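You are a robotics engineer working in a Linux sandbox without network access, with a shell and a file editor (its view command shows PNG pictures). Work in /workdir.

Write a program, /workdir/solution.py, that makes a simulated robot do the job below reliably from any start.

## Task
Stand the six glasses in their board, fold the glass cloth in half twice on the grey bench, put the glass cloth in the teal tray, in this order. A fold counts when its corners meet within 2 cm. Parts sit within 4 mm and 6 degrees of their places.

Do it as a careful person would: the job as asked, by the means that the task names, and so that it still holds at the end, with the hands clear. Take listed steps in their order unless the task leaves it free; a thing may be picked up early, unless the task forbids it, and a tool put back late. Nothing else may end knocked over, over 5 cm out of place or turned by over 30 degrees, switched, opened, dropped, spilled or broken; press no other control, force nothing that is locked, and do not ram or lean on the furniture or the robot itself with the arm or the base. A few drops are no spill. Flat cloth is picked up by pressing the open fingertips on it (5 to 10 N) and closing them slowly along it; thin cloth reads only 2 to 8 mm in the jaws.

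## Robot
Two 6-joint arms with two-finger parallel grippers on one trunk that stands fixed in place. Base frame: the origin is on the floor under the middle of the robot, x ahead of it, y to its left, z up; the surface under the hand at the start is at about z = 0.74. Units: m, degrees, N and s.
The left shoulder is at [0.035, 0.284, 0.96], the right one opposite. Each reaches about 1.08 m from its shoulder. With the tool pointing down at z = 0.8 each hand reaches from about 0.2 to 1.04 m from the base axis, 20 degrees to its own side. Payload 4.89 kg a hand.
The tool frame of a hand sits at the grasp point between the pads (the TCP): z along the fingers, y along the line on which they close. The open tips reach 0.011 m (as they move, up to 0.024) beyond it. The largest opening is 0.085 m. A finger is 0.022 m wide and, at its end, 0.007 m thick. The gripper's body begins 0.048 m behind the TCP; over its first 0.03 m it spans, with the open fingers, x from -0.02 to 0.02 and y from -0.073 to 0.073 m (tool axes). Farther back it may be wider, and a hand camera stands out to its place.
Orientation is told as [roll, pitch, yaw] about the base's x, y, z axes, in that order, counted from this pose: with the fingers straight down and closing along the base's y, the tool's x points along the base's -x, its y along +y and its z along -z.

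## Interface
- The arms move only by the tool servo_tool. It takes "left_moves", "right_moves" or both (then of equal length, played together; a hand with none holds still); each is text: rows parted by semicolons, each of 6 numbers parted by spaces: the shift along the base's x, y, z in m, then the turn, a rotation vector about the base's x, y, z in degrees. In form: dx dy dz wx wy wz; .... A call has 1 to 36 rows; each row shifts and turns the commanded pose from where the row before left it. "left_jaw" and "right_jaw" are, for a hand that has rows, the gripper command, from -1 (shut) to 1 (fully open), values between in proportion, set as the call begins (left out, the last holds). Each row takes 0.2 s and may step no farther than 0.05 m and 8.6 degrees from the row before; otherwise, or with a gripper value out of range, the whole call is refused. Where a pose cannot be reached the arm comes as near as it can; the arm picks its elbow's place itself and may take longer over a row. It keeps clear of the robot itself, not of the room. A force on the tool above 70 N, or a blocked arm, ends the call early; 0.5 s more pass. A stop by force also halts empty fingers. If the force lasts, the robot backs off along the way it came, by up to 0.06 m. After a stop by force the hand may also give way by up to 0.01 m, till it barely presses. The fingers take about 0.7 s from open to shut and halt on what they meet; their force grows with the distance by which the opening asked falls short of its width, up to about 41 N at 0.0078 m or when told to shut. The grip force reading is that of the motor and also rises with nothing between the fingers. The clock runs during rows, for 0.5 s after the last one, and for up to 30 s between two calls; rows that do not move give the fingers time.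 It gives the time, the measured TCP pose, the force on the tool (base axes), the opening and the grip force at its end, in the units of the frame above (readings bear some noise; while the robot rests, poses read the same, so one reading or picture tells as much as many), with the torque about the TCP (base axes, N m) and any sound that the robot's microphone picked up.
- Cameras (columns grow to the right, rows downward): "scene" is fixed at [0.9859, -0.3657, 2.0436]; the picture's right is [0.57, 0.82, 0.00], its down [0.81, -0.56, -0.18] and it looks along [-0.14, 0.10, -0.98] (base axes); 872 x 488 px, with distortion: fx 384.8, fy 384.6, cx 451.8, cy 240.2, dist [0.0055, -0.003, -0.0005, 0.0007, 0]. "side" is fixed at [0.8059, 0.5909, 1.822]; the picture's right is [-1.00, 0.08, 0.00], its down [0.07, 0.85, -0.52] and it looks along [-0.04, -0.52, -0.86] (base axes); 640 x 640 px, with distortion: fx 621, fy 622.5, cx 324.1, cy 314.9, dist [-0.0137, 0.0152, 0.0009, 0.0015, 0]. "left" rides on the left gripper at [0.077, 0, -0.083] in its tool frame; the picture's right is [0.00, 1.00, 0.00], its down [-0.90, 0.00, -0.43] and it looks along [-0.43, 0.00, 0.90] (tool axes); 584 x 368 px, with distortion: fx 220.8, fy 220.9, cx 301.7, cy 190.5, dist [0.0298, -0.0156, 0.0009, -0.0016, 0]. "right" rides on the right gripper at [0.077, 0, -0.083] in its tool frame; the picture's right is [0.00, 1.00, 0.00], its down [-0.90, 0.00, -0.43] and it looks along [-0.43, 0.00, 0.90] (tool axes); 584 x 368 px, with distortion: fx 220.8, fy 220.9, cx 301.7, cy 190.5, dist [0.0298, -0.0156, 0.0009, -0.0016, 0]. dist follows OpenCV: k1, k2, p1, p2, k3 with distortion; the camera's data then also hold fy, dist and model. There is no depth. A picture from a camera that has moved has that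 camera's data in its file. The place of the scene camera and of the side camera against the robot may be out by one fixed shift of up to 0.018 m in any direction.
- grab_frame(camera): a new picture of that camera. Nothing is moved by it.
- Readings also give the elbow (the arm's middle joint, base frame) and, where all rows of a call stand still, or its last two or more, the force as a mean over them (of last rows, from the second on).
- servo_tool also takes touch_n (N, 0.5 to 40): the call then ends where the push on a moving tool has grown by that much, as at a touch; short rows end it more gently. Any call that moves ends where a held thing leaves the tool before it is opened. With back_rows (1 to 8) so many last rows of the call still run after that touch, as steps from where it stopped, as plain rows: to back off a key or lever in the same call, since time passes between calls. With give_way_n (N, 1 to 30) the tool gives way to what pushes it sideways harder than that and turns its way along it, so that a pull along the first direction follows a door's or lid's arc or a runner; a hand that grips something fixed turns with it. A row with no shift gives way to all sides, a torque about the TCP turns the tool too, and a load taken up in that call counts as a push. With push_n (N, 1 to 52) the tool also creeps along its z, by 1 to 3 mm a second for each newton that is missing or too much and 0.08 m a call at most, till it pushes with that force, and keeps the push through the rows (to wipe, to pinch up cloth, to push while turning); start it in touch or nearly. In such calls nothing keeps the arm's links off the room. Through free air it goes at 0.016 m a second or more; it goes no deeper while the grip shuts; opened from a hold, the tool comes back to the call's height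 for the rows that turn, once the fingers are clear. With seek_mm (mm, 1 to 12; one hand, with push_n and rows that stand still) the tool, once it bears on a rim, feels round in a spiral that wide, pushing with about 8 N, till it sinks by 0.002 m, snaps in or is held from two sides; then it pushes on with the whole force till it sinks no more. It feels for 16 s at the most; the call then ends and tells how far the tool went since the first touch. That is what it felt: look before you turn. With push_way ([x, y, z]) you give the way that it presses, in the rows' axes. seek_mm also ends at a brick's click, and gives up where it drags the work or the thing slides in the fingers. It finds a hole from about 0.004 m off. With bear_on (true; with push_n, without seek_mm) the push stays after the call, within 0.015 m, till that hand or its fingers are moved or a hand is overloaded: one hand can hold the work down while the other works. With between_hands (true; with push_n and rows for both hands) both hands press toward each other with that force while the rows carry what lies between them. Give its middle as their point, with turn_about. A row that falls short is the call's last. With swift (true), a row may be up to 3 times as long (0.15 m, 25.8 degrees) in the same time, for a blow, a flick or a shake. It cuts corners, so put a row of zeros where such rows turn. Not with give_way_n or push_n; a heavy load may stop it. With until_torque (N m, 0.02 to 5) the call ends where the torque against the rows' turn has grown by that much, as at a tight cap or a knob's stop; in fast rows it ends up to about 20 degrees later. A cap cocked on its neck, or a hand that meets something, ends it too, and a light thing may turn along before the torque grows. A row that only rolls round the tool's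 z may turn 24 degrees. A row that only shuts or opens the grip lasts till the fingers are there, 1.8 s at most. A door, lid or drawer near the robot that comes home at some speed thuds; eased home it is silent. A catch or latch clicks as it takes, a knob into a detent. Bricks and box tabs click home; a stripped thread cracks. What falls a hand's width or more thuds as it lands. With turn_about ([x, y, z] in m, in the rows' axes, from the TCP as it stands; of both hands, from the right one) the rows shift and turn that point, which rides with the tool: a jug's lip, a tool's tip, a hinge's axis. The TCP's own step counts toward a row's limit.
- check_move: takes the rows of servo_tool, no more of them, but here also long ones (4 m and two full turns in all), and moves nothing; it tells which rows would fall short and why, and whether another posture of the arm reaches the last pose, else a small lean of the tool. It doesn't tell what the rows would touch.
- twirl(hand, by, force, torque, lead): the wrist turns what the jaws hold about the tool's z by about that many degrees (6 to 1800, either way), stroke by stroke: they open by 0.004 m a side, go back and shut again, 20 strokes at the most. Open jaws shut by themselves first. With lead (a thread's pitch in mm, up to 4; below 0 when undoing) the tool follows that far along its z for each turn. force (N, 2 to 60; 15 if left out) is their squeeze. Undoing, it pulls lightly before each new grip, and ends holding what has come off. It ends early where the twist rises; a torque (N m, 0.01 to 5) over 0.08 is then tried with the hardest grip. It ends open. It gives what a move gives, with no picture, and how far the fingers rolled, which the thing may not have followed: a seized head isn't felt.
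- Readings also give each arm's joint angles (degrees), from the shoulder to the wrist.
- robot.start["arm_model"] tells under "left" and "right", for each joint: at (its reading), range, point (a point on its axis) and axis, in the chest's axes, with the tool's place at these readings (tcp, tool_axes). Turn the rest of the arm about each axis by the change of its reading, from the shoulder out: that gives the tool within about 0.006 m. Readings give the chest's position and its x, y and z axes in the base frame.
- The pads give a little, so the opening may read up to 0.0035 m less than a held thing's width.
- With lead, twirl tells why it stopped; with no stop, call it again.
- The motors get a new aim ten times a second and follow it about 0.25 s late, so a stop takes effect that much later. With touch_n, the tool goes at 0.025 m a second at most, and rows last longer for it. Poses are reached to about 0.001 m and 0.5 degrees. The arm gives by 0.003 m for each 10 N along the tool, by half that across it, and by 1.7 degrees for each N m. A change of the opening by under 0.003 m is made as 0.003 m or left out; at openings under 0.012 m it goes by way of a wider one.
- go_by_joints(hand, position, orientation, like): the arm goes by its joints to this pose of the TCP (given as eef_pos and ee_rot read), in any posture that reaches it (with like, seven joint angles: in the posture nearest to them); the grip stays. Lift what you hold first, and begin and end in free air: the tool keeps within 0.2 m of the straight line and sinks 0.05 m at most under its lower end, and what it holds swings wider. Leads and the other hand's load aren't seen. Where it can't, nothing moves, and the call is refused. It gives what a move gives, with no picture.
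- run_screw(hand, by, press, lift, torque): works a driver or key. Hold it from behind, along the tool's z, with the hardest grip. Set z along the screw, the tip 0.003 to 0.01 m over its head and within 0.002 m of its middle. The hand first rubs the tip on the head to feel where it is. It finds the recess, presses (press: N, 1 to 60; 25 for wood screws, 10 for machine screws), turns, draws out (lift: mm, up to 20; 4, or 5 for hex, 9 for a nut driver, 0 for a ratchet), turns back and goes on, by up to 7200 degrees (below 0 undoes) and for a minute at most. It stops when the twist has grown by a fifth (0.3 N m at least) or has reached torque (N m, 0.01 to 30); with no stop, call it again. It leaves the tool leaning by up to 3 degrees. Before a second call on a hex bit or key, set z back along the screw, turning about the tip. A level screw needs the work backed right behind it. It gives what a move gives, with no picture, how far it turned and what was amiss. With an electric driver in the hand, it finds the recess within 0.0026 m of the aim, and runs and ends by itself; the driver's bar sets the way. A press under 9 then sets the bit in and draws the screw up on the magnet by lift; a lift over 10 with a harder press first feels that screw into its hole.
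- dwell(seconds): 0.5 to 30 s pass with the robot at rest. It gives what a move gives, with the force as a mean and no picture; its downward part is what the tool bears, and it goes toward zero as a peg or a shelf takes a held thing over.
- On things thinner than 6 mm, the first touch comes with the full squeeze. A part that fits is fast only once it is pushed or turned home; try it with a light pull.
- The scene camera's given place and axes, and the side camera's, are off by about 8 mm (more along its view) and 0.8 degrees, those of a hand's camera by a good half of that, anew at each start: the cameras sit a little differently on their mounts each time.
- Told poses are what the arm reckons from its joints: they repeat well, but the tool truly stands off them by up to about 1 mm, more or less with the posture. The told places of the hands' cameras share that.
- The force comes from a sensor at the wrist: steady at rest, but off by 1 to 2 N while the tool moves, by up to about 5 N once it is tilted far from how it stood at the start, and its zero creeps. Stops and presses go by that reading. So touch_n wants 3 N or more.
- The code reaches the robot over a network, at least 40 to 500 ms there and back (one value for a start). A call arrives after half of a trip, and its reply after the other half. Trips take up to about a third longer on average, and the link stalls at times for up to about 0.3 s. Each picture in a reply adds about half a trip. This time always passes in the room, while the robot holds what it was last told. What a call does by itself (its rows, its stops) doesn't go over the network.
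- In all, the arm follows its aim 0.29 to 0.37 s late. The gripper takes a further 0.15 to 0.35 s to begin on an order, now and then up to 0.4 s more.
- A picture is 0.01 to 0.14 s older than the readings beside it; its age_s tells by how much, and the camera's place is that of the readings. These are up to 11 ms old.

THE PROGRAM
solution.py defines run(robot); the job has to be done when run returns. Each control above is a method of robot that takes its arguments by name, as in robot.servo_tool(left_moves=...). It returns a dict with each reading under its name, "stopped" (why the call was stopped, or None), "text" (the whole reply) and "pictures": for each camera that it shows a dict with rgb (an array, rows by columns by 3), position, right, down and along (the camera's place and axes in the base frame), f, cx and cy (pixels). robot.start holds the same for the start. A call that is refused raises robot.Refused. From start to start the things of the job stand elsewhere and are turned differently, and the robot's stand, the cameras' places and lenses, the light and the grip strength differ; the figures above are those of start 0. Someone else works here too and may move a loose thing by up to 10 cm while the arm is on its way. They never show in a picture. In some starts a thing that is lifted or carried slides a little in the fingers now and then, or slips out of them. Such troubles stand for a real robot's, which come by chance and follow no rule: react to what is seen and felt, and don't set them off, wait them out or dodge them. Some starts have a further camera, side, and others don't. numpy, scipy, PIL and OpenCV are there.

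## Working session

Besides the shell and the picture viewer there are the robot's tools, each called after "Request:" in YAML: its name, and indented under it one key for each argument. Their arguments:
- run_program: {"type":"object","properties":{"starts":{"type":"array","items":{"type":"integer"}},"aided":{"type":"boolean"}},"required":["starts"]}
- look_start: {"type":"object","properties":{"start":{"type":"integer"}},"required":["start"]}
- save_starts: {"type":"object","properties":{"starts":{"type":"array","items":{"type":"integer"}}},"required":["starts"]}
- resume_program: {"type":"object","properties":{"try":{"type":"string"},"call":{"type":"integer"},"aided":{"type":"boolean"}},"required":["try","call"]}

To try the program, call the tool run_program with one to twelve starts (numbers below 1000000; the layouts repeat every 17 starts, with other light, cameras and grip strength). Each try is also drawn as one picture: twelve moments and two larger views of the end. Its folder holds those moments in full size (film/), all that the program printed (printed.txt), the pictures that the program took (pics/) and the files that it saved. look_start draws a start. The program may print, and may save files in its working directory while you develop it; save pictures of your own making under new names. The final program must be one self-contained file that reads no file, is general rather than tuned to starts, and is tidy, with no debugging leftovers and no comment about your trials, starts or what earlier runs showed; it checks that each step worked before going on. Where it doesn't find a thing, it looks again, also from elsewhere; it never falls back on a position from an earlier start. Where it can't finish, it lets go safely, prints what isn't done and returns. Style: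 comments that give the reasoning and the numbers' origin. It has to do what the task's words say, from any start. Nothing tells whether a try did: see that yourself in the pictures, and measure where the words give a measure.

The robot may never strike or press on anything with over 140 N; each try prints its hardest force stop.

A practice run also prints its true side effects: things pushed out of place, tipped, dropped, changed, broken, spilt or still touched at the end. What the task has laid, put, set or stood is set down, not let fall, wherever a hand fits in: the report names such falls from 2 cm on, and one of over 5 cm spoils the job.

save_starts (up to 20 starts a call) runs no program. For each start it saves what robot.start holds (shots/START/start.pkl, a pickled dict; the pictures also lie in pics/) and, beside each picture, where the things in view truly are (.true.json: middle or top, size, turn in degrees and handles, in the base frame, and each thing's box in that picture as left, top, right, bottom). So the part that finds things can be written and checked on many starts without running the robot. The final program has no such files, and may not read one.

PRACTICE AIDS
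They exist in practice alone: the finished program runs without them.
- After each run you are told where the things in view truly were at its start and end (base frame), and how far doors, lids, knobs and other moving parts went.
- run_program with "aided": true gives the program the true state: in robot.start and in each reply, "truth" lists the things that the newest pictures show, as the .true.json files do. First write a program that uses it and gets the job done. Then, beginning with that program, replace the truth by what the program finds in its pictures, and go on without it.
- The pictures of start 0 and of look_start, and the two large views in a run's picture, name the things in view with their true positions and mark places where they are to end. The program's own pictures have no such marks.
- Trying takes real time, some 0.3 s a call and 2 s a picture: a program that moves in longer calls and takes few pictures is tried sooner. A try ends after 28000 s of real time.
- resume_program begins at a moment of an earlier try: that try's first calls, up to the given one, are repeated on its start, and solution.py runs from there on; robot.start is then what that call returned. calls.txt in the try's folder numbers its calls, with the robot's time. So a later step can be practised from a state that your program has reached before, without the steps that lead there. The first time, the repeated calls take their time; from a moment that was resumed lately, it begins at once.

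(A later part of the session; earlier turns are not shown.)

```bash
cd /workdir; cat src/50_sheet.py; cat dev/build.sh dev/quiet.py dev/aid.py dev/cdev.py dev/x.py
```

```text
# ---------------------------------------------------------------- the cloth's shape

def red_line(view, p, offset, reach):
    """How far to the side of a hand's fingertips at a pose the red line lies that is within reach of an offset."""
    along = heading(p[5])
    offsets = offset + np.arange(-reach, reach, 0.0005)
    points = ((p[:3] + axes(p)[:, 2] * tip_reach(0.0))[:2] + offsets[:, None, None] * across(along)
              + np.linspace(-0.022, 0.006, 15)[:, None] * along)
    pixels = view.project(at(points, TOP + 0.002))
    valid = view.sample(view.clear, pixels) > 0.99
    red = np.sum(valid * view.sample(view.red, pixels), axis=1) / np.maximum(valid.sum(1), 3)
    return offsets[np.argmax(ndimage.gaussian_filter1d(red, 2.0))]


class Sheet:
    """The cloth as it lies, seen from above. `along` is its long way, `deep` its short way."""

    def __init__(self, bench, views, around, height=0.003):
        self.views, self.z = views, TOP + height
        self.grid = grid = Grid(np.asarray(around) - 0.36, np.asarray(around) + 0.36, 0.0015)
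        likeness, seen = bench.cloth_map(views, grid, self.z)
        self.mask = largest_patch(ndimage.binary_opening(ndimage.gaussian_filter(likeness, 1.0) > 0.5))
        self.area = self.mask.sum() * grid.cell ** 2
        if self.area < 0.004:
            raise Mishap("the cloth is not where it was expected")
        self.inside = grid.depth(self.mask)
        self.whole = seen[(self.inside < 0) & (self.inside > -0.006)].mean() > 0.95
        contours = cv2.findContours(self.mask.astype(np.uint8), cv2.RETR_EXTERNAL, cv2.CHAIN_APPROX_NONE)[0]
        self.outline = max(contours, key=len)[:, 0, ::-1] * grid.cell + grid.low
        middle, size, turn = cv2.minAreaRect((self.outline * 1000).astype(np.float32))
        self.middle, self.length = np.array(middle) / 1000, max(size) / 1000
        self.deep = heading(wrap(turn + 90 * (size[0] > size[1]), 180.0))       # away from the robot
        self.along = across(self.deep)

    def reach(self, starts, way):
        """How far it is from points to the outline in a direction; 0 for points that are off the cloth."""
        steps = np.arange(0.0, 0.5, 0.0005)
        depths = self.grid.read(self.inside, np.asarray(starts)[..., None, :] + steps[:, None] * way, -1.0)
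        return steps[np.argmax(depths < 0, axis=-1)]

    def sides(self, way, marks, middle=None):
        """Where the outline lies before and behind the middle in a direction, at marks across that direction."""
        starts = (self.middle if middle is None else middle) + np.asarray(marks)[:, None] * across(way)
        return -self.reach(starts, -way), self.reach(starts, way)

    def farthest(self, way):
        return self.outline[np.argmax(self.outline @ way)]

    def near(self, point, radius):
        return self.grid.xy[self.mask & (np.linalg.norm(self.grid.xy - point, axis=2) < radius)]

    def angle_at(self, tip, radius):
        return 360.0 * len(self.near(tip, radius)) * self.grid.cell ** 2 / (math.pi * radius ** 2)

    def hold_at(self, tip, margin=0.02):
        """The place nearest to a tip that has the margin of cloth all round, and the way from the tip to it."""
        inward = unit(self.near(tip, 0.06).mean(0) - tip)
        spots = tip + np.arange(0.026, 0.052, 0.001)[:, None] * inward
        return spots[np.argmax(np.minimum(self.grid.read(self.inside, spots), margin))], inward

    def corners(self):
        """Tips of the outline with how far each is from a right angle (degrees), the best first."""
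        def angles(count):
            before, after = (np.roll(self.outline, k, axis=0) - self.outline for k in (count, -count))
            inward = self.grid.read(self.inside, self.outline + (before + after) / 3) > 0
            cosine = np.sum(before * after, 1) / np.maximum(np.linalg.norm(before, axis=1) * np.linalg.norm(after, axis=1), 1e-9)
            return np.where(inward, np.degrees(np.arccos(np.clip(cosine, -1, 1))), 180.0)

        # Judged by arms of 2.5 and 5 cm; blur rounds the short ones.
        sharpness = (angles(15) + angles(30)) / 2
        found = []
        while sharpness.min() < 170 and len(found) < 8:
            tip = self.outline[np.argmin(sharpness)]
            k = np.argmin(sharpness)
            found.append(((abs(angles(15)[k] - 95) + abs(angles(30)[k] - 90)) / 2, tip))
            sharpness[np.linalg.norm(self.outline - tip, axis=1) < 0.05] = 180.0
        return sorted(found, key=lambda f: f[0])

    def long_edge(self):
        """The corners of a long edge of a cloth that lies more than half open, or None; the best comes first.

        A pleat may kink the edge by 4 cm, and a corner that a hand has left is seldom quite square.
        """
        tips = [(miss, tip) for miss, tip in self.corners() if miss < 35] if self.area > 0.53 * LONG * SHORT else []
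        edges = []
        for (miss, a), (other_miss, b) in itertools.combinations(tips, 2):
            off_outline = np.abs(self.grid.read(self.inside, np.linspace(a, b, 30))).max()
            if miss < 20 and abs(norm(a - b) - LONG) < 0.03 and off_outline < 0.045 and abs(unit(a - b)[1]) > 0.5:
                # The edge nearer to the robot has trailed, so its corners are the less likely to be turned over.
                edges.append((miss + other_miss + 100 * (a[0] + b[0]), a, b))
        return min(edges, key=lambda edge: edge[0])[1:] if edges else None

    def top_flap(self):
        """The long edge of the upper flap of a cloth that lies folded on its diagonal, or None.

        The flaps are two right triangles, which overlap in the middle. Their red lines run 22 degrees apart,
        and the lines seen in the overlap are those of the upper one.
        """
        ends = [self.farthest(np.array([0.0, side])) for side in (1.0, -1.0)]
        along, middle = unit(ends[0] - ends[1]), (ends[0] + ends[1]) / 2
        trailing = across(along)
        edges = []
        for side, far_end in zip((1.0, -1.0), ends[::-1]):
            half = self.outline[side * (self.outline - middle) @ along > 0.02]
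            edges.append((half[np.argmax(half @ (trailing + 0.3 * side * along))], far_end))
        notch = (edges[0][0] + edges[1][0]) / 2 - 0.085 * trailing
        overlap = self.grid.fill(np.array([notch, middle + 0.16 * along + 0.03 * trailing, middle - 0.16 * along + 0.03 * trailing]))
        red = self.grid.mosaic(self.views, lambda v: v.red, self.z)[0]
        slope = ndimage.gaussian_filter(red, 1.3, order=(1, 0)) + 1j * ndimage.gaussian_filter(red, 1.3, order=(0, 1))
        # Four times the angle makes both sets of lines of a flap point the same way.
        lines = np.sum((slope ** 4 / (np.abs(slope) ** 2 + 1e-12))[overlap & (self.inside > 0.01)])
        agreement = [math.cos(np.angle(lines) - 4 * math.radians(bearing(tip - end))) for tip, end in edges]
        tip, end = edges[int(np.argmax(agreement))]
        print("  flaps", np.round(edges, 3).tolist(), np.round(agreement, 2), "%.3f" % norm(tip - end), self.angle_at(tip, 0.05))  # DEV
        return (tip, end) if LONG - 0.07 < norm(tip - end) < LONG + 0.03 else None

    def middle_line(self):
        """If the cloth lies open: a point of its long middle line 3 cm inside each end. Else None.

        They are measured from the near edge, which trailed and so lies clean; the far one may be turned over.
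        """
        marks = np.linspace(-0.19, 0.19, 20)
        near, far = self.sides(self.deep, marks)
        slope, offset = np.polyfit(marks, near, 1)
        deep = unit(self.deep - slope * self.along)
        line = self.middle + offset * self.deep + SHORT / 2 * deep
        right, left = self.sides(across(deep), np.linspace(-0.03, 0.13, 9), line)
        crooked = np.abs(near - offset - slope * marks).max()
        print("  flat? crooked %.3f depth %.3f..%.3f width" % (crooked, (far - near).min(), (far - near).max()), (left - right).round(3))  # DEV
        if crooked > 0.011 or (far - near).min() < 0.22 or np.abs(left - right - LONG).max() > 0.016:
            return None
        spots = [line + (ends[1:3].mean() - 0.03 * side) * across(deep) for ends, side in ((left, 1), (right, -1))]
        return [spot + (SHORT / 2 + self.sides(deep, np.linspace(-0.012, 0.012, 7), spot)[0].mean()) * deep for spot in spots]

    def misfit(self, length, width):
        """How far the layers of a fold stand out beyond each other, going by its outline."""
        near, far = self.sides(self.deep, np.linspace(-0.5, 0.5, 15) * (length - 0.04))
        right, left = self.sides(self.along, np.linspace(-0.5, 0.5, 9) * (width - 0.04))
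        # Blur and the cloth's thickness make a perfect fold look 4 mm wider and 9 mm longer.
        over = [left - right - length - 0.009, far - near - width - 0.004]
        print("  oversize", (1000 * over[0]).round(), (1000 * over[1]).round())  # DEV
        return max(max(side.max(), -np.median(side)) for side in over)

    def centre(self):
        """The middle of a strip, from its ends and sides."""
        return (self.middle + np.mean(self.sides(self.along, np.linspace(-0.03, 0.03, 9))) * self.along
                + np.mean(self.sides(self.deep, np.linspace(-0.05, 0.05, 9))) * self.deep)
#!/bin/bash
# build.sh extra.py : solution.py = library parts + extra
cd /workdir; cat src/[0-8]*.py "$@" > solution.py; python3 -m py_compile solution.py

_print=print
def print(*a,**k):
    with open('log.txt','a') as f: _print(*a,**k,file=f)
    if a and str(a[0]).startswith(('done','TROUBLE','!')): _print(*a,**k)

import time, json, pickle
np.set_printoptions(precision=4,suppress=True,linewidth=200)
class Spy:
    """dev only: passes calls on, keeps the truth, logs"""
    def __init__(s,r):
        s.r=r; s.start=r.start; s.Refused=r.Refused; s.T={}; s.last=[]; s.note(r.start); s.t0=time.time(); s.n=0; s.t=r.start.get('t') or 0
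    def note(s,o):
        if o.get('truth'):
            s.last=o['truth']
            for t in o['truth']: s.T[t['name']]=t
    def __getattr__(s,n):
        f=getattr(s.r,n)
        def g(**k):
            o=f(**k); s.note(o); s.n+=1; s.t=o.get('t') or s.t
            if o.get('stopped') and 'as much as was asked' not in o['stopped']: print('   [%d t=%.1f]'%(s.n,s.t),'STOP',o['stopped'][:90])
            snd=[l[:140] for l in o.get('text','').split('\n') if 'sound' in l or 'heard' in l or 'short' in l or 'could not' in l]
            if snd: print('   [%d]'%s.n,snd)
            return o
        return g
    def things(s,name): return [t for t in s.last if t['name']==name]
_look=Eyes.look
def _logged(self,hand):
    v=_look(self,hand); r=self.arms.robot
    with open('looks.jsonl','a') as f: f.write(json.dumps(dict(n=r.n,t=r.t,hand=hand,tool=v.tool.tolist(),opening=v.opening,mount=list(self.mount[hand]),grey=self.grey[hand].tolist(),truth=r.last))+'\n')
    return v
Eyes.look=_logged

def spread_of(C): return 1000*max(norm(C[i]-C[j]) for i in range(4) for j in range(i))
def _dev(self,tag,cam='scene',line=None,centre=None):
    r=self.arms.robot
    if tag not in ('found','partly','line','centre'): r.grab_frame(camera=cam)
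    c=r.T['glass cloth']; C=np.array(c['own_corners']); extra={k:v for k,v in c.items() if k not in('name','centre','corners','own_corners','lies_open','top_z','box')}
    if spread_of(C)<80:
        D=np.round((C-C.mean(0))*1000).astype(int); txt='x%s y%s z%s 3D %.0f 2D %.0f at %s'%(D[:,0],D[:,1],D[:,2],spread_of(C),spread_of(C[:,:2]),C.mean(0).round(3))
    elif norm(C[0]-C[3])<0.05 or norm(C[0]-C[1])<0.05:
        k=[(0,3),(1,2)] if norm(C[0]-C[3])<0.05 else [(0,1),(3,2)]
        txt='gaps '+' '.join(str(np.round(1000*(C[a]-C[b])*np.sign(C[a,2]-C[b,2]+1e-9)).astype(int))+'@'+str(C[a,:2]) for a,b in k)
    else: txt=str(C.tolist())
    if line is not None:
        near=C[np.argsort(C[:,0])[:2],:2]; near=near[np.argsort(-near[:,1])]; a=unit(near[0]-near[1]); d=-across(a)
        txt='err across/along '+' '.join(str(np.round(1000*np.array([(p-n)@d-SHORT/2,abs((p-n)@a)-0.03]),1)) for p,n in zip(line,near))
    if centre is not None:
        k=np.argsort(C[:,1]); a=unit(C[k[2:],:2].mean(0)-C[k[:2],:2].mean(0)); txt='err along %.1f across %.1f'%(1000*(centre-C[:,:2].mean(0))@a,1000*(centre-C[:,:2].mean(0))@-across(a)-73.5)
    print('[%d t=%.0f real=%.0f] %s'%(r.n,r.t,time.time()-r.t0,tag),txt,'open',c['lies_open'],'top',c['top_z'],extra or '')
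Cloth.dev=_dev
def setup(robot):
    """survey, or the state of the run that is resumed"""
    robot=Spy(robot); A=Arms(robot); E=Eyes(A); B=Bench(A,E)
    if robot.t<1: B.survey(); print(B.edge,B.left,robot.t); return robot,A,E,B,False
    robot.grab_frame(camera='scene'); t=robot.T['linen tray']['top']
    s=min(STATE.values(),key=lambda s:norm(np.array(s['tray'][:2])-t[:2]))
    E.mount={h:np.array(m) for h,m in s['mount'].items()}; E.grey={h:np.array(m,np.float32) for h,m in s['grey'].items()}
    B.board,B.tray,B.edge,B.left=np.array(s['board']),np.array(s['tray']),s['edge'],s['left']
    return robot,A,E,B,True
def _true(self,cam='scene'):
    r=self.arms.robot; r.grab_frame(camera=cam); return np.array(r.T['glass cloth']['own_corners'])
def _before(self,poses): self._c0=np.array(self.arms.robot.T['glass cloth']['own_corners'])
def _after(self,poses,opening,on_line):
    A=self.arms; txt=''
    if on_line: c=_true(self)
    for h,p in poses.items():
        txt+=' %s %.1f mm %.1f N'%(h,1000*A.width(h),A.force(h)[2])
        if on_line:
            n=across(heading(p[5])); o=(c[:,:2]-A.measured(h)[:2])@n; m=(c-self._c0)[:,:2]@n
            k=np.argsort(np.linalg.norm(c[:,:2]-p[:2],axis=1))[:2] if opening<0.044 else np.arange(4)
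            k=sorted(k,key=lambda i:(o[i]>0,c[i,2]))
            txt+=' true %s moved %s'%(np.round(1000*o[k]).astype(int),np.round(1000*m[k]).astype(int))
    print('  pinch w%.0f'%(1000*opening)+txt)
def _close(self):
    r=self.arms.robot; C=np.array(r.T['glass cloth']['own_corners']); self.eyes.look_at('right',C.mean(0),0.17,None); print('  close',r.n)
Cloth.dev_before,Cloth.dev_after,Cloth.dev_close=_before,_after,_close
_find=Cloth.find
def _bounded(self):
    r=self.arms.robot; self.t0=getattr(self,'t0',r.t); s=_find(self)
    if r.t-self.t0>BOUND+150*self.folds: raise Trouble('out of dev time')
    return s
Cloth.find=_bounded
BOUND=330; FORCE=True
def strip_test(robot,A,E,B):
    import random; rng=random.Random(time.time()); C=Cloth(A,E,B); A.park(['left'])
    V=[(0.035,8),(0.045,8),(0.058,8),(0.045,5.5),(0.045,10),(0.035,10)]; rng.shuffle(V)
    for off,(w,f) in zip((0.15,0.09,0.03,-0.03,-0.09,-0.15),V):
        c=_true(C); k=np.argsort(c[:,1]); a=unit(c[k[2:],:2].mean(0)-c[k[:2],:2].mean(0)); d=-across(a)
        p=C.pinch_pose('right',c[:,:2].mean(0)+0.0735*d+off*a,bearing(d),w); A.travel({'right':raised(p,0.04)},{'right':w},clear=TOP+0.05)
        PRESS['push_n']=f; C._c0=c; C.press({'right':p},w); C.dev_after({'right':p},w,True); print('   f',f,'off',off)
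        A.grip({'right':w+0.004},wait=3,**PRESS); A.go({'right':raised(p,0.04)},speed=0.1); A.resync()
def run(robot):
    robot,A,E,B,resumed=setup(robot)
    try:
        if resumed: strip_test(robot,A,E,B)
        else:
            Glasses(A,E,B).stand_all(); print('GLASSES',robot.n)
            C=Cloth(A,E,B); C.fold_and_put_away()
    except (Trouble,Mishap) as e: print('TROUBLE',e)
    print('done',robot.n,robot.t)
```

```bash
cd /workdir; cat src/40_glasses.py
```

```text
# ---------------------------------------------------------------- the glasses

GRASP_OPENING = 0.066       # 10 mm to spare on each side of a rim
RELEASE_OPENING = 0.052     # frees a glass and still fits between its neighbours in the board
FALLEN_OPENING = 0.06
SEAT = TOP + BOARD[2] - HOLE_DEPTH
# A glass travels round the other glasses instead of over them, so that a slip is a short fall. This
# height still passes over the board if the glass has slid down to the ends of the pads.
CARRY = TOP + 0.046
PITCHES = (0, -8, -16, 16, 24, 32, 40, 46, 50)      # upright if it can be; far holes need the fingers swung outward
LYING = 90 - math.degrees(math.atan2(RIM_RADIUS - FOOT_RADIUS, GLASS_HEIGHT))     # the lean of a fallen glass


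def hand_points(opening):
    """The hand as points in the tool's axes: the fingers, the body and the camera."""
    boxes = finger_boxes(opening) + [((-0.02, 0.02), (-0.073, 0.073), (-0.078, -0.048)),
                                     ((-0.04, 0.04), (-0.06, 0.06), (-0.13, -0.078)),
                                     ((0.052, 0.102), (-0.025, 0.025), (-0.11, -0.063))]
    points = []
    for box in boxes:
        step = 0.006 if box[2][1] > 0 else 0.014
        points += itertools.product(*[np.linspace(a, b, math.ceil((b - a) / step) + 1) for a, b in box])
    return np.array(points)


def clearance(p, points, obstacles):
    """Least distance between the hand at a pose and things the size of a glass (x, y, height)."""
    obstacles = np.reshape(obstacles, (-1, 3))
    obstacles = obstacles[np.linalg.norm(obstacles[:, :2] - p[:2], axis=1) < 0.2]
    world = p[:3] + points @ axes(p).T
    aside = np.linalg.norm(world[:, None, :2] - obstacles[:, :2], axis=2) - RIM_RADIUS
    return float(np.maximum(aside, world[:, None, 2] - obstacles[:, 2]).min(initial=1.0))


def holding(xy, foot, yaw, pitch):
    """The pose that holds an upright glass: its rim 4 mm behind the TCP leaves 26 mm of pad below the rim.

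    The hand may be pitched about the line on which the jaws close; above zero the camera is uppermost.
    It then holds the rim nearer the tips, which keeps the fingers' links above the neighbouring glasses.
    """
    rim = (0.0, 0.0, -0.004 + 0.012 * abs(math.sin(math.radians(pitch))))
    return placed(at(xy, foot + GLASS_HEIGHT), rim, yaw, -pitch * heading(yaw))


class Glasses:
    """Stands the glasses in the board with the left hand, on whose side they are."""

    hand = "left"

    def __init__(self, arms, eyes, bench):
        self.arms, self.eyes, self.bench = arms, eyes, bench
        self.linkage = arms.linkage[self.hand]
        self.loose, self.strays, self.filled, self.heap = [], [], set(), None
        self.misses, self.drawn = [], 0.0

    def stand_all(self):
        """Works on while all goes as planned; after any surprise, and at the end, it looks at everything anew."""
        for round_ in range(16):
            self.take_stock(round_)
            if len(self.filled) == 6:
                return
            if self.draw_board_near():
                continue
            plan = self.plan()
            if plan is None and self.strays:
                self.right_glass(self.strays[round_ % len(self.strays)])
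            while plan is not None and self.stand_one(*plan):
                plan = self.plan()
        raise Trouble("only %d of the six glasses stand in the board" % len(self.filled))

    def take_stock(self, round_):
        """Finds the board, the glasses in it, those on the bench, and those that are neither (strays)."""
        bench, grid = self.bench, self.bench.grid
        for aside in np.roll((0.28, 0.18, 0.38), -round_):
            views = bench.overview([self.hand], aside)
            if bench.find_board(views):
                break
        else:
            raise Trouble("the board was not found")
        covered = self.read_board(self.eyes.look_at(self.hand, at(bench.board, SEAT + 0.03), 0.25))
        self.heap = largest_patch(bench.cloth_map(views, grid, TOP + 0.015)[0] > 0.5)
        on_board = grid.depth(grid.fill(rectangle(bench.board, BOARD)))
        self.loose, self.strays = [], []
        for view in views:
            self.hide_seated(view)
        found = [(*fit_rim(views, spot, span=0.024), spot) for spot in bench.glass_spots(views)]
        for xy, share, spot in sorted(found, key=lambda f: -f[1]):
            print("  spot", xy, "%.2f" % share, end="")  # DEV
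            known = [holes_of(bench.board)[k] for k in self.filled] + self.loose + self.strays
            if len(known) < 6 and share > 0.2 and all(norm(xy - other) > 0.04 for other in known):
                standing = share > 0.55 and grid.read(on_board, xy) < -FOOT_RADIUS and not self.doubted(xy)
                (self.loose if standing else self.strays).append(xy if standing else spot)
        if len(self.filled) + len(self.loose) < 6 and covered is not None:
            self.strays.append(covered)
        print("\n  stock", self.filled, len(self.loose), self.strays)  # DEV

    def read_board(self, view):
        """Tells from above which holes are filled; gives a place where something else covers the wood, or None."""
        bench, grid = self.bench, self.bench.grid
        bench.board = fit_board([view], bench.board)[0]
        on_board = grid.depth(grid.fill(rectangle(bench.board, BOARD))) > 0.006
        wood = np.percentile(grid.mosaic([view], wooden, TOP + BOARD[2])[0][on_board], 90)
        self.filled = set()
        for k, hole in enumerate(holes_of(bench.board)):
            # A glass's thick foot takes all the tint out of the wood under it; a sheen takes half at the most.
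            foot = np.percentile(view.sample(view.yellow, view.project(at(hole + circle(0.006), SEAT + 0.012))), 30)
            xy, share = fit_rim([view], hole, SEAT)
            print("  hole %d %.2f %.2f %.1f" % (k, foot / wood, share, 1000 * norm(xy - hole)), end="")  # DEV
            if share > max(0.3, 1.1 * foot / wood) and norm(xy - hole) < 0.006:
                self.filled.add(k)
        self.hide_seated(view)
        place, share = fit_board([view], bench.board, (4, 3))
        if share > 0.6:
            bench.board = place
        tint, seen = grid.mosaic([view], wooden, TOP + BOARD[2])
        covered = ndimage.gaussian_filter(1.0 * (tint < 0.4 * wood) * on_board * seen, 2.0)
        print("  covered %.2f share %.2f" % (covered.max(), share))  # DEV
        return grid.peak(covered) if covered.max() > 0.4 else None

    def hide_seated(self, view):
        for k in self.filled:
            view.hide(glass_vertices(at(holes_of(self.bench.board)[k], SEAT + GLASS_HEIGHT / 2)), 2)

    def doubted(self, xy, times=2):
        """True where close looks have failed so many times to find what was expected."""
        return sum(norm(xy - place) < 0.03 for place in self.misses) >= times

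    def empty_holes(self):
        """The numbers of the empty holes in the order to fill them.

        The far and the middle ones come first, as the hand is least free there. But a hole may only be
        left till later if the hand still fits between the glasses that will then stand round it.
        """
        holes = holes_of(self.bench.board)
        waiting = sorted(set(range(6)) - self.filled,
                         key=lambda k: norm(holes[k] - self.linkage.base[:2]) - 0.3 * norm(holes[k] - self.bench.board[:2]))

        def can_wait(k):
            others = [at(holes[j], SEAT + GLASS_HEIGHT) for j in self.filled | set(waiting) if j != k]
            return any(self.yaws(holes[k], SEAT, pitch, others, RELEASE_OPENING) for pitch in PITCHES)

        order = []
        while waiting:
            order.insert(0, next(filter(can_wait, waiting), waiting[0]))
            waiting.remove(order[0])
        return order

    def obstacles(self, but=None):
        """The glasses, and the cloth as discs of their size, each as x, y and height."""
        holes, grid = holes_of(self.bench.board), self.bench.grid
        cloth = grid.xy[::4, ::4][grid.depth(self.heap)[::4, ::4] > RIM_RADIUS]
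        return np.vstack([at(cloth, TOP + 0.05)] + [at(holes[k], SEAT + GLASS_HEIGHT) for k in self.filled]
                         + [at(xy, TOP + GLASS_HEIGHT) for xy in self.loose + self.strays if xy is not but])

    def yaws(self, xy, foot, pitch, obstacles, opening):
        """The yaws at which the hand reaches a glass here and clears its neighbours, with the clearance."""
        points, found = hand_points(opening), []
        for yaw in np.arange(-200.0, 185.0, 5.0):
            p = holding(xy, foot, yaw, pitch)
            if self.linkage.reaches(p) and self.linkage.reaches(raised(p, 0.06)):
                found.append((yaw, clearance(p, points, obstacles)))
        return [(yaw, room) for yaw, room in found if room > 0.002]

    def route(self, start, goal, obstacles):
        """A smooth way for a carried glass: clear of the others, over the bench, little of it over the board."""
        grid = self.bench.grid
        pulls = np.array([r * heading(a) for r in (0.05, 0.13, 0.25) for a in range(0, 360, 24)])
        t = np.linspace(0.0, 1.0, 41)[:, None]
        ways = ((1 - t) ** 3 * start + 3 * t * (1 - t) ** 2 * (start + pulls)[:, None, None]
                + 3 * t ** 2 * (1 - t) * (goal + pulls)[None, :, None] + t ** 3 * goal).reshape(-1, len(t), 2)
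        apart = np.linalg.norm(grid.xy[:, :, None] - obstacles[:, :2], axis=3).min(2, initial=1.0)
        # Two rims touch at 0.046 m; the fingertips pass above them.
        cost = (1 + 60 * np.clip(0.085 - apart, 0, 1) + 4 * grid.fill(rectangle(self.bench.board, BOARD))
                + 150 * np.clip(0.05 - grid.depth(self.bench.top()), 0, 1))
        lengths = np.linalg.norm(np.diff(ways, axis=1), axis=2)
        total = np.sum(lengths * grid.read(cost, ways[:, 1:], 99.0), axis=1)
        ends = min(0.054, grid.read(apart, start) - 0.003)
        total[grid.read(apart, ways).min(1) < ends] = np.inf
        return ways[np.argmin(total)] if np.isfinite(total.min()) else None

    def plan(self):
        """The next glass, its hole, the hand's pitch, and the poses that carry it there; or None."""
        holes = holes_of(self.bench.board)
        for k in self.empty_holes():
            for glass in sorted(self.loose, key=lambda xy: norm(xy - holes[k])):
                obstacles = self.obstacles(but=glass)
                way = self.route(glass, holes[k], obstacles)
                if way is None:
                    continue
                along = np.r_[0.0, np.cumsum(np.linalg.norm(np.diff(way, axis=0), axis=1))]
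                for pitch in PITCHES:
                    puts = self.yaws(holes[k], SEAT, pitch, obstacles, RELEASE_OPENING)
                    takes = self.yaws(glass, TOP, pitch, obstacles, GRASP_OPENING) if puts else []
                    # Little turning is good, but a millimetre of room is worth 15 degrees of it.
                    pairs = sorted((abs(put - take) + 0.3 * abs(take - self.arms.aim[self.hand][5])
                                    - 15000 * (min(room, 0.01) + min(more_room, 0.012)), take, put)
                                   for put, room in puts for take, more_room in takes)
                    for _, take, put in pairs[:30]:
                        poses = [holding(xy, CARRY, take + (put - take) * s, pitch)
                                 for xy, s in zip(way, along / along[-1])]
                        if all(self.linkage.reaches(p, 0.006) for p in poses):
                            return glass, k, pitch, np.array(poses)
        return None

    def stand_one(self, glass, k, pitch, way):
        """Takes one glass to its hole; False after any surprise."""
        arms, hand = self.arms, self.hand
        print("plan", glass, k, pitch, way[0, 5], way[-1, 5])  # DEV
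        xy = self.aim_at(glass, way[0, 5], pitch)
        if xy is None:
            self.misses.append(glass)
            return False
        if not self.take(holding(xy, TOP, way[0, 5], pitch)):
            return False
        way[:, :2] += np.linspace(1.0, 0.0, len(way))[:, None] * (xy - glass)
        if arms.go({hand: way}, speed=0.14, ramp=2, wait=1) or not self.holds():
            self.put_down()
            return False
        if not self.insert(k, way[-1, 5], pitch):
            if self.holds():
                arms.go({hand: way[::-1]}, speed=0.14, ramp=2)
            self.put_down()
            return False
        self.loose = [other for other in self.loose if other is not glass]
        self.filled.add(k)
        return True

    def aim_at(self, glass, yaw, pitch):
        """Comes down over a glass, looking, till two looks agree on where it stands; None if it is not there."""
        xy = glass
        self.arms.travel({self.hand: raised(holding(xy, TOP, yaw, pitch), 0.06)}, {self.hand: GRASP_OPENING})
        for look in range(4):
            seen, share = fit_rim([self.eyes.look(self.hand)], xy, span=0.008)
            print("  rim", 1000 * (seen - xy), "%.2f" % share)  # DEV
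            if share < 0.35 or norm(seen - glass) > 0.01:
                break
            if look and norm(seen - xy) < 0.0015:
                return seen
            xy = seen
            # The fingertips stay a centimetre above the rim.
            self.arms.go({self.hand: raised(holding(xy, TOP, yaw, pitch), 0.034)}, speed=0.1, wait=1)
        return None

    def take(self, grasp, opening=GRASP_OPENING):
        """Lowers the open fingers round a glass and grips it."""
        if not self.arms.go({self.hand: grasp}, ramp=0, touch_n=5):
            self.arms.grip({self.hand: 0.032}, wait=3)      # 8 mm short of the width gives the full grip
            if self.holds():
                return True
        self.leave(opening)
        return False

    def holds(self):
        return 0.036 < self.arms.width(self.hand) < 0.049

    def put_down(self):
        """Lowers what the hand still holds till it touches, and leaves it."""
        if self.holds():
            self.arms.go({self.hand: raised(self.arms.aim[self.hand], -0.12)}, ramp=0, touch_n=4)
        self.leave(RELEASE_OPENING + 0.006 if self.holds() else None)

    def leave(self, opening):
        if opening:
            self.arms.grip({self.hand: opening}, wait=2)
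        self.arms.go({self.hand: raised(self.arms.aim[self.hand], 0.06)}, speed=0.12, wait=1)
        self.arms.resync([self.hand])

    def insert(self, k, yaw, pitch):
        """Looks at the board once more and lowers the glass till it touches; lets go if that is the hole's floor."""
        arms, hand = self.arms, self.hand
        view, known = self.eyes.look(hand), holes_of(self.bench.board)[k]
        self.hide_seated(view)
        view.hide(glass_vertices(at(known, CARRY + GLASS_HEIGHT / 2)), 2)
        place, share = fit_board([view], self.bench.board, (12, 6, 3))
        hole = holes_of(place)[k]
        print("  board", 1000 * (hole - known), "%.2f" % share)  # DEV
        if share < 0.5:
            # The board may have been moved. If two looks from above have since found it here, it is only hidden.
            self.misses.append(known)
            if not self.doubted(known, 3):
                return False
            hole = known
        elif norm(hole - known) < 0.002:
            hole = (hole + known) / 2       # only part of the board is in view, so both looks count
        seated = holding(hole, SEAT, yaw, pitch)
        arms.go({hand: raised(seated, CARRY - SEAT)}, speed=0.05)
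        touched = arms.go({hand: raised(seated, -0.006)}, ramp=0, touch_n=4)
        print("  seat %.1f" % (1000 * (arms.aim[hand][2] - seated[2])), bool(touched))  # DEV
        # A glass that stops high has met the board's top or has slid in the fingers: it is taken anew.
        if not self.holds() or arms.aim[hand][2] > seated[2] + HOLE_DEPTH / 2:
            arms.go({hand: raised(seated, CARRY - SEAT)}, speed=0.05)
            return False
        self.leave(RELEASE_OPENING)
        return True

    def find_fallen(self, spot):
        """The middle of a stray glass and the way its mouth leans, from three views; None if none is there."""
        target = at(spot, TOP + 0.03)
        views = [self.eyes.look_at(self.hand, target, 0.2, None, slant) for slant in ((0, 0), (8, 22), (8, -22))]
        for view in views:
            self.hide_seated(view)
        # The height of its middle and its lean: upright or lying, on the bench or the board, or askew in a hole.
        ways = [(0.03, 0.0), (0.02, LYING)]
        if norm(spot - self.bench.board[:2]) < 0.15:
            ways += [(0.05, 0.0), (0.04, LYING), (0.038, 45.0)]
        seeds = []
        for height, tilt in ways:
            for angle in range(0, 360 if tilt else 1, 15):
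                middle, lean = at(spot, TOP + height), tilt * heading(angle)
                score, shift = best_shift(views, glass_vertices(middle, lean), glassy, 0.044)
                seeds.append((score, np.r_[middle + shift, lean]))
        fits = [fit_outline(views, lambda p: glass_vertices(p[:3], p[3:]), seed, (0.01, 0.01, 0.002, 6.0, 6.0),
                            glassy, 0.03, (6, 4, 3)) for _, seed in sorted(seeds, key=lambda s: -s[0])[:8]]
        numbers, share = max(fits, key=lambda f: f[1])
        print("  fallen", numbers, norm(numbers[3:]), [round(f[1], 2) for f in fits])  # DEV
        return (numbers[:3], numbers[3:]) if share > 0.35 else None

    def right_glass(self, spot):
        """Takes a stray glass across its axis, turns it upright in the air and sets it on a free place."""
        arms, hand = self.arms, self.hand
        found = self.find_fallen(spot)
        self.misses = [place for place in self.misses if norm(place - spot) > 0.05]
        obstacles = self.obstacles(but=spot)
        chosen = found and self.grasp_across(*found, obstacles)
        if not chosen:
            return
        grasp, pitch, last_pitch = chosen
        last = self.free_place(grasp, last_pitch, obstacles)
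        print("  grasp", grasp, pitch, last_pitch, last)  # DEV
        if last is None:
            return
        # The pitch changes evenly in the hand's own axes, so that the jaws' line ends level.
        first = shifted(grasp, up=last[2] - grasp[2])
        way = np.linspace(first, last, 12)
        for p, s in zip(way, np.linspace(0.0, 1.0, 12)):
            roll = (1 - s) * (grasp[3:5] @ across(heading(grasp[5])))
            p[3:5] = roll * across(heading(p[5])) - (pitch + s * (last_pitch - pitch)) * heading(p[5])
        way = [p if self.linkage.reaches(p) else self.linkage.eased(p[:3], (0, 0, 0), p[5], p[3:5]) for p in way]
        arms.travel({hand: raised(grasp, 0.05)}, {hand: FALLEN_OPENING})
        if self.take(grasp, FALLEN_OPENING):
            arms.go({hand: [p for p in way if p is not None]}, speed=0.12, ramp=2)
            self.put_down()

    def grasp_across(self, middle, lean, obstacles):
        """The best pose across a stray glass, its pitch, and the pitch that then stands it up; or None."""
        grid, tilt, points = self.bench.grid, norm(lean), hand_points(FALLEN_OPENING)
        grip = middle + swing(-lean).apply([0.0, 0.0, 0.014])
        on_board = grid.depth(grid.fill(rectangle(self.bench.board, BOARD)))
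        options = []
        # With the camera on the side of the mouth (sense 1) more pitch raises the mouth; else less does.
        # The hand may also roll a little round the glass, for reach or for room.
        for sense, pitch, roll, askew in itertools.product((1, -1), (-32, -24, -12, 0, 12, 24, 36, 50),
                                                           (0, -8, 8, -16, 16), (0, -12, 12)):
            yaw = nearest_turn(bearing(-sense * lean) + askew, bearing(self.linkage.outward(grip)))
            grasp = placed(grip, (0, 0, 0.014), yaw, roll * across(heading(yaw)) - pitch * heading(yaw))
            if not (self.linkage.reaches(grasp) and self.linkage.reaches(raised(grasp, 0.08), 0.0)):
                continue
            world = grasp[:3] + points @ axes(grasp).T
            floor = TOP + BOARD[2] * (grid.read(on_board, world) > -0.004)
            if clearance(grasp, points, obstacles) > 0.002 and np.min(world[:, 2] - floor) > 0.003:
                last_pitch = float(np.clip(pitch + sense * tilt, -28, 50))
                left_over = tilt - abs(last_pitch - pitch)
                # A glass that leans by less than 15 degrees settles on its foot. One that cannot be turned
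                # so far from here is only laid where there is room for another go.
                options.append((left_over + 100 * (left_over > 15) + 0.1 * abs(pitch) + 0.2 * (abs(askew) + abs(roll)),
                                grasp, pitch, last_pitch if left_over <= 15 else pitch))
        return min(options, key=lambda o: o[0])[1:] if options else None

    def free_place(self, grasp, pitch, obstacles):
        """A pose with this pitch 0.1 m over a free and handy place of the bench, or None."""
        grid, points = self.bench.grid, hand_points(GRASP_OPENING)
        room = np.minimum.reduce([np.linalg.norm(grid.xy[:, :, None] - obstacles[:, :2], axis=3).min(2, initial=1.0),
                                  grid.depth(self.bench.top()) + 0.01,
                                  0.02 - grid.depth(grid.fill(rectangle(self.bench.board, BOARD)))])
        handy = np.linalg.norm(grid.xy - self.linkage.base[:2], axis=2) < 0.78
        free = grid.peak(np.minimum(room, 0.13) - 0.15 * np.linalg.norm(grid.xy - grasp[:2], axis=2) + handy)
        poses = [placed(at(free, TOP + 0.1), (0, 0, 0.014), yaw, -pitch * heading(yaw)) for yaw in range(-160, 161, 20)]
        poses = [p for p in poses if self.linkage.reaches(p) and self.linkage.reaches(raised(p, -0.07))]
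        return max(poses, default=None,
                   key=lambda p: min(clearance(raised(p, -0.07), points, obstacles), 0.02) - 1e-5 * abs(p[5] - grasp[5]))

    def draw_board_near(self):
        """If a hole is out of reach, draws the board nearer by a hole, as little as will do; True if it did."""
        arms, hand, board = self.arms, self.hand, self.bench.board
        holes = [holes_of(board)[k] for k in self.empty_holes()]
        farthest = max(holes, key=lambda h: norm(h - self.linkage.base[:2]))
        handle = min(holes, key=lambda h: unit(h - board[:2]) @ self.linkage.outward(board))
        way = unit(handle - board[:2])
        for pull in np.arange(0.0, 0.046 - self.drawn, 0.005):
            if self.yaws(farthest + pull * way, SEAT, 50 if self.drawn else 46, [], RELEASE_OPENING):
                break
        else:
            raise Trouble("the far holes of the board are out of reach")
        if pull == 0:
            return False
        pull += 0.004
        # The shut fingertips (22 mm by 16) go 7 mm into the hole (39 mm), and have 8 mm of play to its wall.
        yaw = nearest_turn(bearing(way) + 90, 0.0, 180.0)
        inside = self.linkage.eased(at(handle, TOP + BOARD[2] + 0.03), (0, 0, tip_reach(0)), yaw)
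        arms.travel({hand: inside}, {hand: 0.0})
        if not arms.go({hand: raised(inside, -0.035)}, ramp=0, touch_n=5):
            arms.go({hand: shifted(arms.aim[hand], (pull + 0.008) * way)}, speed=0.03)
            arms.go({hand: shifted(arms.aim[hand], -0.008 * way)}, speed=0.03)
            self.drawn += pull
        self.leave(None)
        return True
```

```bash
cd /workdir; cat src/30_bench.py; cat dev/mock2.py
```

```text
# ---------------------------------------------------------------- what is on the bench

def box_vertices(place, size):
    corners = rectangle(place, size)
    return np.vstack([at(corners, TOP), at(corners, TOP + size[2])])


def holes_of(place):
    along = heading(place[2])
    return [place[:2] + HOLE_PITCH * (i * along + j * across(along)) for i in (-1, 0, 1) for j in (-0.5, 0.5)]


def circle(radius):
    return radius * np.array([heading(a) for a in range(0, 360, 12)])


def wooden(view):
    return view.yellow


def teal(view):
    return -view.red


def glassy(view):
    return -view.yellow


def fit_board(views, guess, reaches=(16, 8, 4, 3)):
    return fit_outline(views, lambda p: box_vertices(p, BOARD), guess, (0.02, 0.02, 8.0), wooden, 0.2, reaches)


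def glass_vertices(middle, lean=(0.0, 0.0), part=1.0):
    """A glass, or that part of it next to the rim, as a cone: by its middle and the way its mouth leans."""
    cone = np.vstack([at(circle(RIM_RADIUS), GLASS_HEIGHT / 2),
                      at(circle(RIM_RADIUS + part * (FOOT_RADIUS - RIM_RADIUS)), GLASS_HEIGHT * (0.5 - part))])
    return middle + swing(-np.asarray(lean)).apply(cone)


def fit_rim(views, xy, foot=TOP, span=0.0):
    """A standing glass within span of xy, by its top quarter: lower down the wall mirrors the bench."""
    collar = glass_vertices((0.0, 0.0, foot + GLASS_HEIGHT / 2), part=0.25)
    xy = xy + best_shift(views, collar + at(xy, 0.0), glassy, span)[1][:2]
    return fit_outline(views, lambda p: collar + at(p, 0.0), xy, (0.02, 0.02), glassy, 0.03, (5, 3))


class Bench:
    """Where the bench's edges, the board and the tray are, and maps of what lies between them."""

    def __init__(self, arms, eyes):
        self.arms, self.eyes = arms, eyes
        self.grid = Grid((0.25, -0.85), (1.35, 0.8), 0.004)
        self.edge = self.left = self.board = self.tray = None

    def survey(self):
        """The first look round: finds the furniture, then how each camera truly sits on its mount."""
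        views = []
        for aside in (0.28, 0.18, 0.38):
            views += self.overview(HANDS, aside)
            if self.find_edges(views) and self.find_board(views) and self.find_tray(views):
                break
        else:
            raise Trouble("the bench, the board and the tray were not all found")
        self.arms.park(["left"])
        self.tray = self.calibrate("right", views, self.tray, TRAY, teal, 0.3)
        self.arms.park(["right"])
        self.board = self.calibrate("left", views, self.board, BOARD, wooden, 0.2)
        self.find_edges(views)

    def overview(self, hands, aside=0.28):
        """Pictures from 0.45 m up, each hand over its own half of the bench, near and far."""
        views = []
        for x in (0.57, 0.9):
            self.arms.travel({h: self.eyes.viewpoint(h, (x, aside * SIDE[h], TOP), 0.45, 0.0, (12.0, 0.0))
                              for h in hands}, {h: OPEN for h in hands})
            views += [self.eyes.look(h) for h in hands]
        return views

    def calibrate(self, hand, overviews, place, size, tint_of, distance):
        """Fits a camera's mount and a box's place together, to views of the box from all round."""
        views = [view for view in overviews if view.hand == hand]

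        def body(numbers):
            self.eyes.mount[hand] = numbers[3:]
            for view in views:
                view.set_mount(numbers[3:])
            return box_vertices(numbers[:3], size)

        for _ in range(2):
            for farther, yaw in ((1.0, 80.0), (1.5, 10.0), (1.1, -40.0), (1.0, -110.0)):
                views.append(self.eyes.look_at(hand, at(place, TOP + size[2]), distance * farther, yaw))
            # The description gives a hand's camera 4 to 5 mm and about half a degree of error.
            numbers, share = fit_outline(views, body, np.r_[place, np.zeros(6)],
                                         [0.02, 0.02, 8.0] + [0.004] * 3 + [0.008] * 3, tint_of, 0.2, (16, 8, 4, 3))
            print("calibrated", hand, numbers, share)  # DEV
            if share > 0.7:
                return numbers[:3]
            views = self.overview([hand])
            place = self.find_rectangle(views, tint_of, size)
            if place is None:
                break
        raise Trouble("the %s camera could not be calibrated" % hand)

    def find_edges(self, views):
        """The bench's near and left edges: where the dark floor ends. The robot stands square to it."""
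        light, seen = self.grid.mosaic(views, lambda v: v.light, TOP, lambda v: v.unhidden)
        x, y = self.grid.xy[:, 0, 0], self.grid.xy[0, :, 1]
        seen = ndimage.minimum_filter(seen, 7)

        def strongest(axis, sign, ticks, strip):
            slope = np.where(seen, sign * ndimage.gaussian_filter(light, 1.0, order=(1 - axis, axis)), 0.0)
            profile = np.median(np.compress(strip, slope, 1 - axis), 1 - axis) * (ticks > 0.3) * (ticks < 0.75)
            k = int(np.argmax(profile))
            if profile[k] < 0.015:
                return None
            # The light top bleeds into the dark floor by about 7 mm.
            return float(np.average(ticks[k - 2:k + 3], weights=np.maximum(profile[k - 2:k + 3], 0.0))) + 0.007 * sign

        self.edge = strongest(0, 1, x, np.abs(y) < 0.4) or self.edge
        if self.edge is not None:
            self.left = strongest(1, -1, y, (x > self.edge + 0.05) & (x < self.edge + 0.45)) or self.left
        return self.edge is not None and self.left is not None

    def top(self, margin=0.0, grid=None):
        """The cells of the bench top."""
        middle = (self.edge + BENCH[0] / 2, self.left - BENCH[1] / 2, 0.0)
        return (grid or self.grid).fill(rectangle(middle, np.array(BENCH) - 2 * margin))

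    def find_rectangle(self, views, tint_of, size):
        """The place of a box that is strongly tinted and has none of that tint round it, or None."""
        evidence, seen = self.grid.mosaic(views, lambda v: np.clip(tint_of(v) / 0.1 - 3, -1, 1), TOP + size[2])
        evidence = np.where(self.top() & seen, evidence, -1.0)
        stamp = Grid((-0.224, -0.224), (0.226, 0.226), self.grid.cell)
        best = (0.0, None)
        for angle in range(-90, 90, 3):
            inside = stamp.fill(rectangle((0, 0, angle), size))
            ring = stamp.fill(rectangle((0, 0, angle), np.array(size) + 0.05)) & ~inside
            score = cv2.filter2D(evidence, -1, (inside / inside.sum() - ring / ring.sum()) / 2)
            if score.max() > best[0]:
                best = (score.max(), np.r_[self.grid.peak(score), angle])
        print("rectangle %.2f" % best[0])  # DEV
        # 1 is a perfect match; bare bench gives 0, and the board with all its glasses 0.3 to 0.5.
        if best[0] < 0.15:
            return None
        return fit_outline(views, lambda p: box_vertices(p, size), best[1], (0.02, 0.02, 8.0), tint_of, 0.2, (8, 4))[0]

    def find_board(self, views):
        self.board = self.find_rectangle(views, wooden, BOARD)
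        return self.board is not None

    def find_tray(self, views):
        self.tray = self.find_rectangle(views, teal, TRAY)
        return self.tray is not None

    def check_tray(self):
        """Looks at the tray again, as it may have been moved."""
        view = self.eyes.look_at("right", at(self.tray, TOP), 0.36, 0.0)
        place, share = fit_outline([view], lambda p: box_vertices(p, TRAY), self.tray, (0.02, 0.02, 8.0), teal, 0.2, (16, 8, 4))
        print("  tray", place - self.tray, share)  # DEV
        if share < 0.6:
            place = self.find_rectangle([view] + self.overview(["right"]), teal, TRAY)
        if place is None:
            raise Trouble("the tray was not found")
        self.tray = place

    def in_tray(self, points):
        """The share of the points that lie within the tray."""
        return np.mean(self.grid.read(self.grid.fill(rectangle(self.tray, TRAY)), points) > 0.5)

    def glass_spots(self, views):
        """Places on the bench that are bluer than what is round them, as a glass is; the clearest first."""
        def bluish(view):
            return np.clip(-view.yellow, -0.01, 0.1) * (ndimage.minimum_filter(view.red, 7) > -0.25)

        # The tray and the wall behind it are bluish too, so the search ends there.
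        tint = self.grid.mosaic(views, bluish, TOP + 0.04)[0] * self.top(-0.01) * (self.grid.xy[..., 1] > self.tray[1])
        score = ndimage.gaussian_filter(tint, 2.5) - ndimage.gaussian_filter(tint, 8.0)
        spots = []
        # From straight above a glass scores only about 0.02; bare bench stays under 0.007.
        while score.max() > 0.009 and len(spots) < 12:
            spots.append(self.grid.peak(score))
            score[np.linalg.norm(self.grid.xy - spots[-1], axis=2) < 0.045] = 0.0
        return spots

    def cloth_map(self, views, grid, z):
        """How much each cell looks like cloth (0 to 1), and which cells were seen."""
        def creamy(view):
            # Where the picture is burnt out the tint is lost; nothing but the cloth is that light.
            return np.maximum(np.clip(view.yellow / 0.115, 0.0, 1.0), (view.rgb.max(2) > 248) & (view.light > 1.2))

        likeness, seen = grid.mosaic(views, creamy, z)
        beside_board = ~grid.fill(rectangle(self.board, np.array(BOARD) + 0.03))
        # Cloth may hang a little over the bench's near edge; the floor that is seen there is dim.
        on_top = self.top(0.002, grid)
        overhanging = (self.top(-0.04, grid) & (grid.xy[..., 0] < self.edge + 0.004)
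                       & (grid.mosaic(views, lambda view: view.light, z)[0] > 0.7))
        return likeness * (on_top | overhanging) * beside_board, seen | ~on_top


def largest_patch(mask):
    labels, count = ndimage.label(mask)
    if not count:
        return mask
    return ndimage.binary_fill_holes(labels == 1 + np.argmax(np.bincount(labels.ravel())[1:]))
"""dev: drives the cloth's steps on a kinematic stand-in with a made-up sheet"""
import sys,re,runpy,os
os.chdir('/tmp'); src=open('/workdir/dev/mock.py').read().replace("runpy.run_path('/workdir/solution.py')['run'](Mock())","")
exec(src); G={}; exec(compile(open('/workdir/solution.py').read(),'solution.py','exec'),G); globals().update({k:v for k,v in G.items() if k[0]!='_'})
G['print']=print=__builtins__.print
sys.path.insert(0,'/workdir/dev'); import lay
r=Spy(Mock()); A=Arms(r); E=Eyes(A); B=Bench(A,E); L=lay.layout(s); B.board,B.tray,B.edge,B.left=L.board,L.tray,L.edge,L.left
m=np.array([B.edge+0.18,0.0]); shape=[rectangle((*m,90),(LONG,SHORT))]
Bench.cloth_map=lambda self,views,grid,z:(grid.fill(shape[0])*1.0,np.ones(grid.shape,bool))
Cloth.lopsided=lambda self,h,f=Cloth.lopsided:f(self,h) and False; Bench.find_rectangle=lambda s,*a:s.tray; G["BOUND"]=1e9
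Arms.width=lambda self,h:max(0.005,self.reading[h+'_grip_width']); Cloth.dev=lambda *a,**k:None
C=Cloth(A,E,B); sh=C.find(); C.take_step(sh)
for f in (lambda:C.fold_on_diagonal(sh),lambda:C.spread_by(sh,sh.long_edge())):
    try: f()
    except Mishap as e: print(e); C.set_down()
shape[0]=rectangle((*m,90),(LONG,SHORT/2)); C.folds=1; C.redraw(C.find()); C.take_step(C.find())
shape[0]=rectangle((*m,0),(LONG/2,SHORT/2)); C.take_step(C.find()); C.take_step(C.find())
shape[0]=rectangle(B.tray,(LONG/2,SHORT/2)); print(C.take_step(C.find()))
C.holding=['right']; C.drop_tail(m); print('ok',r.t)
```

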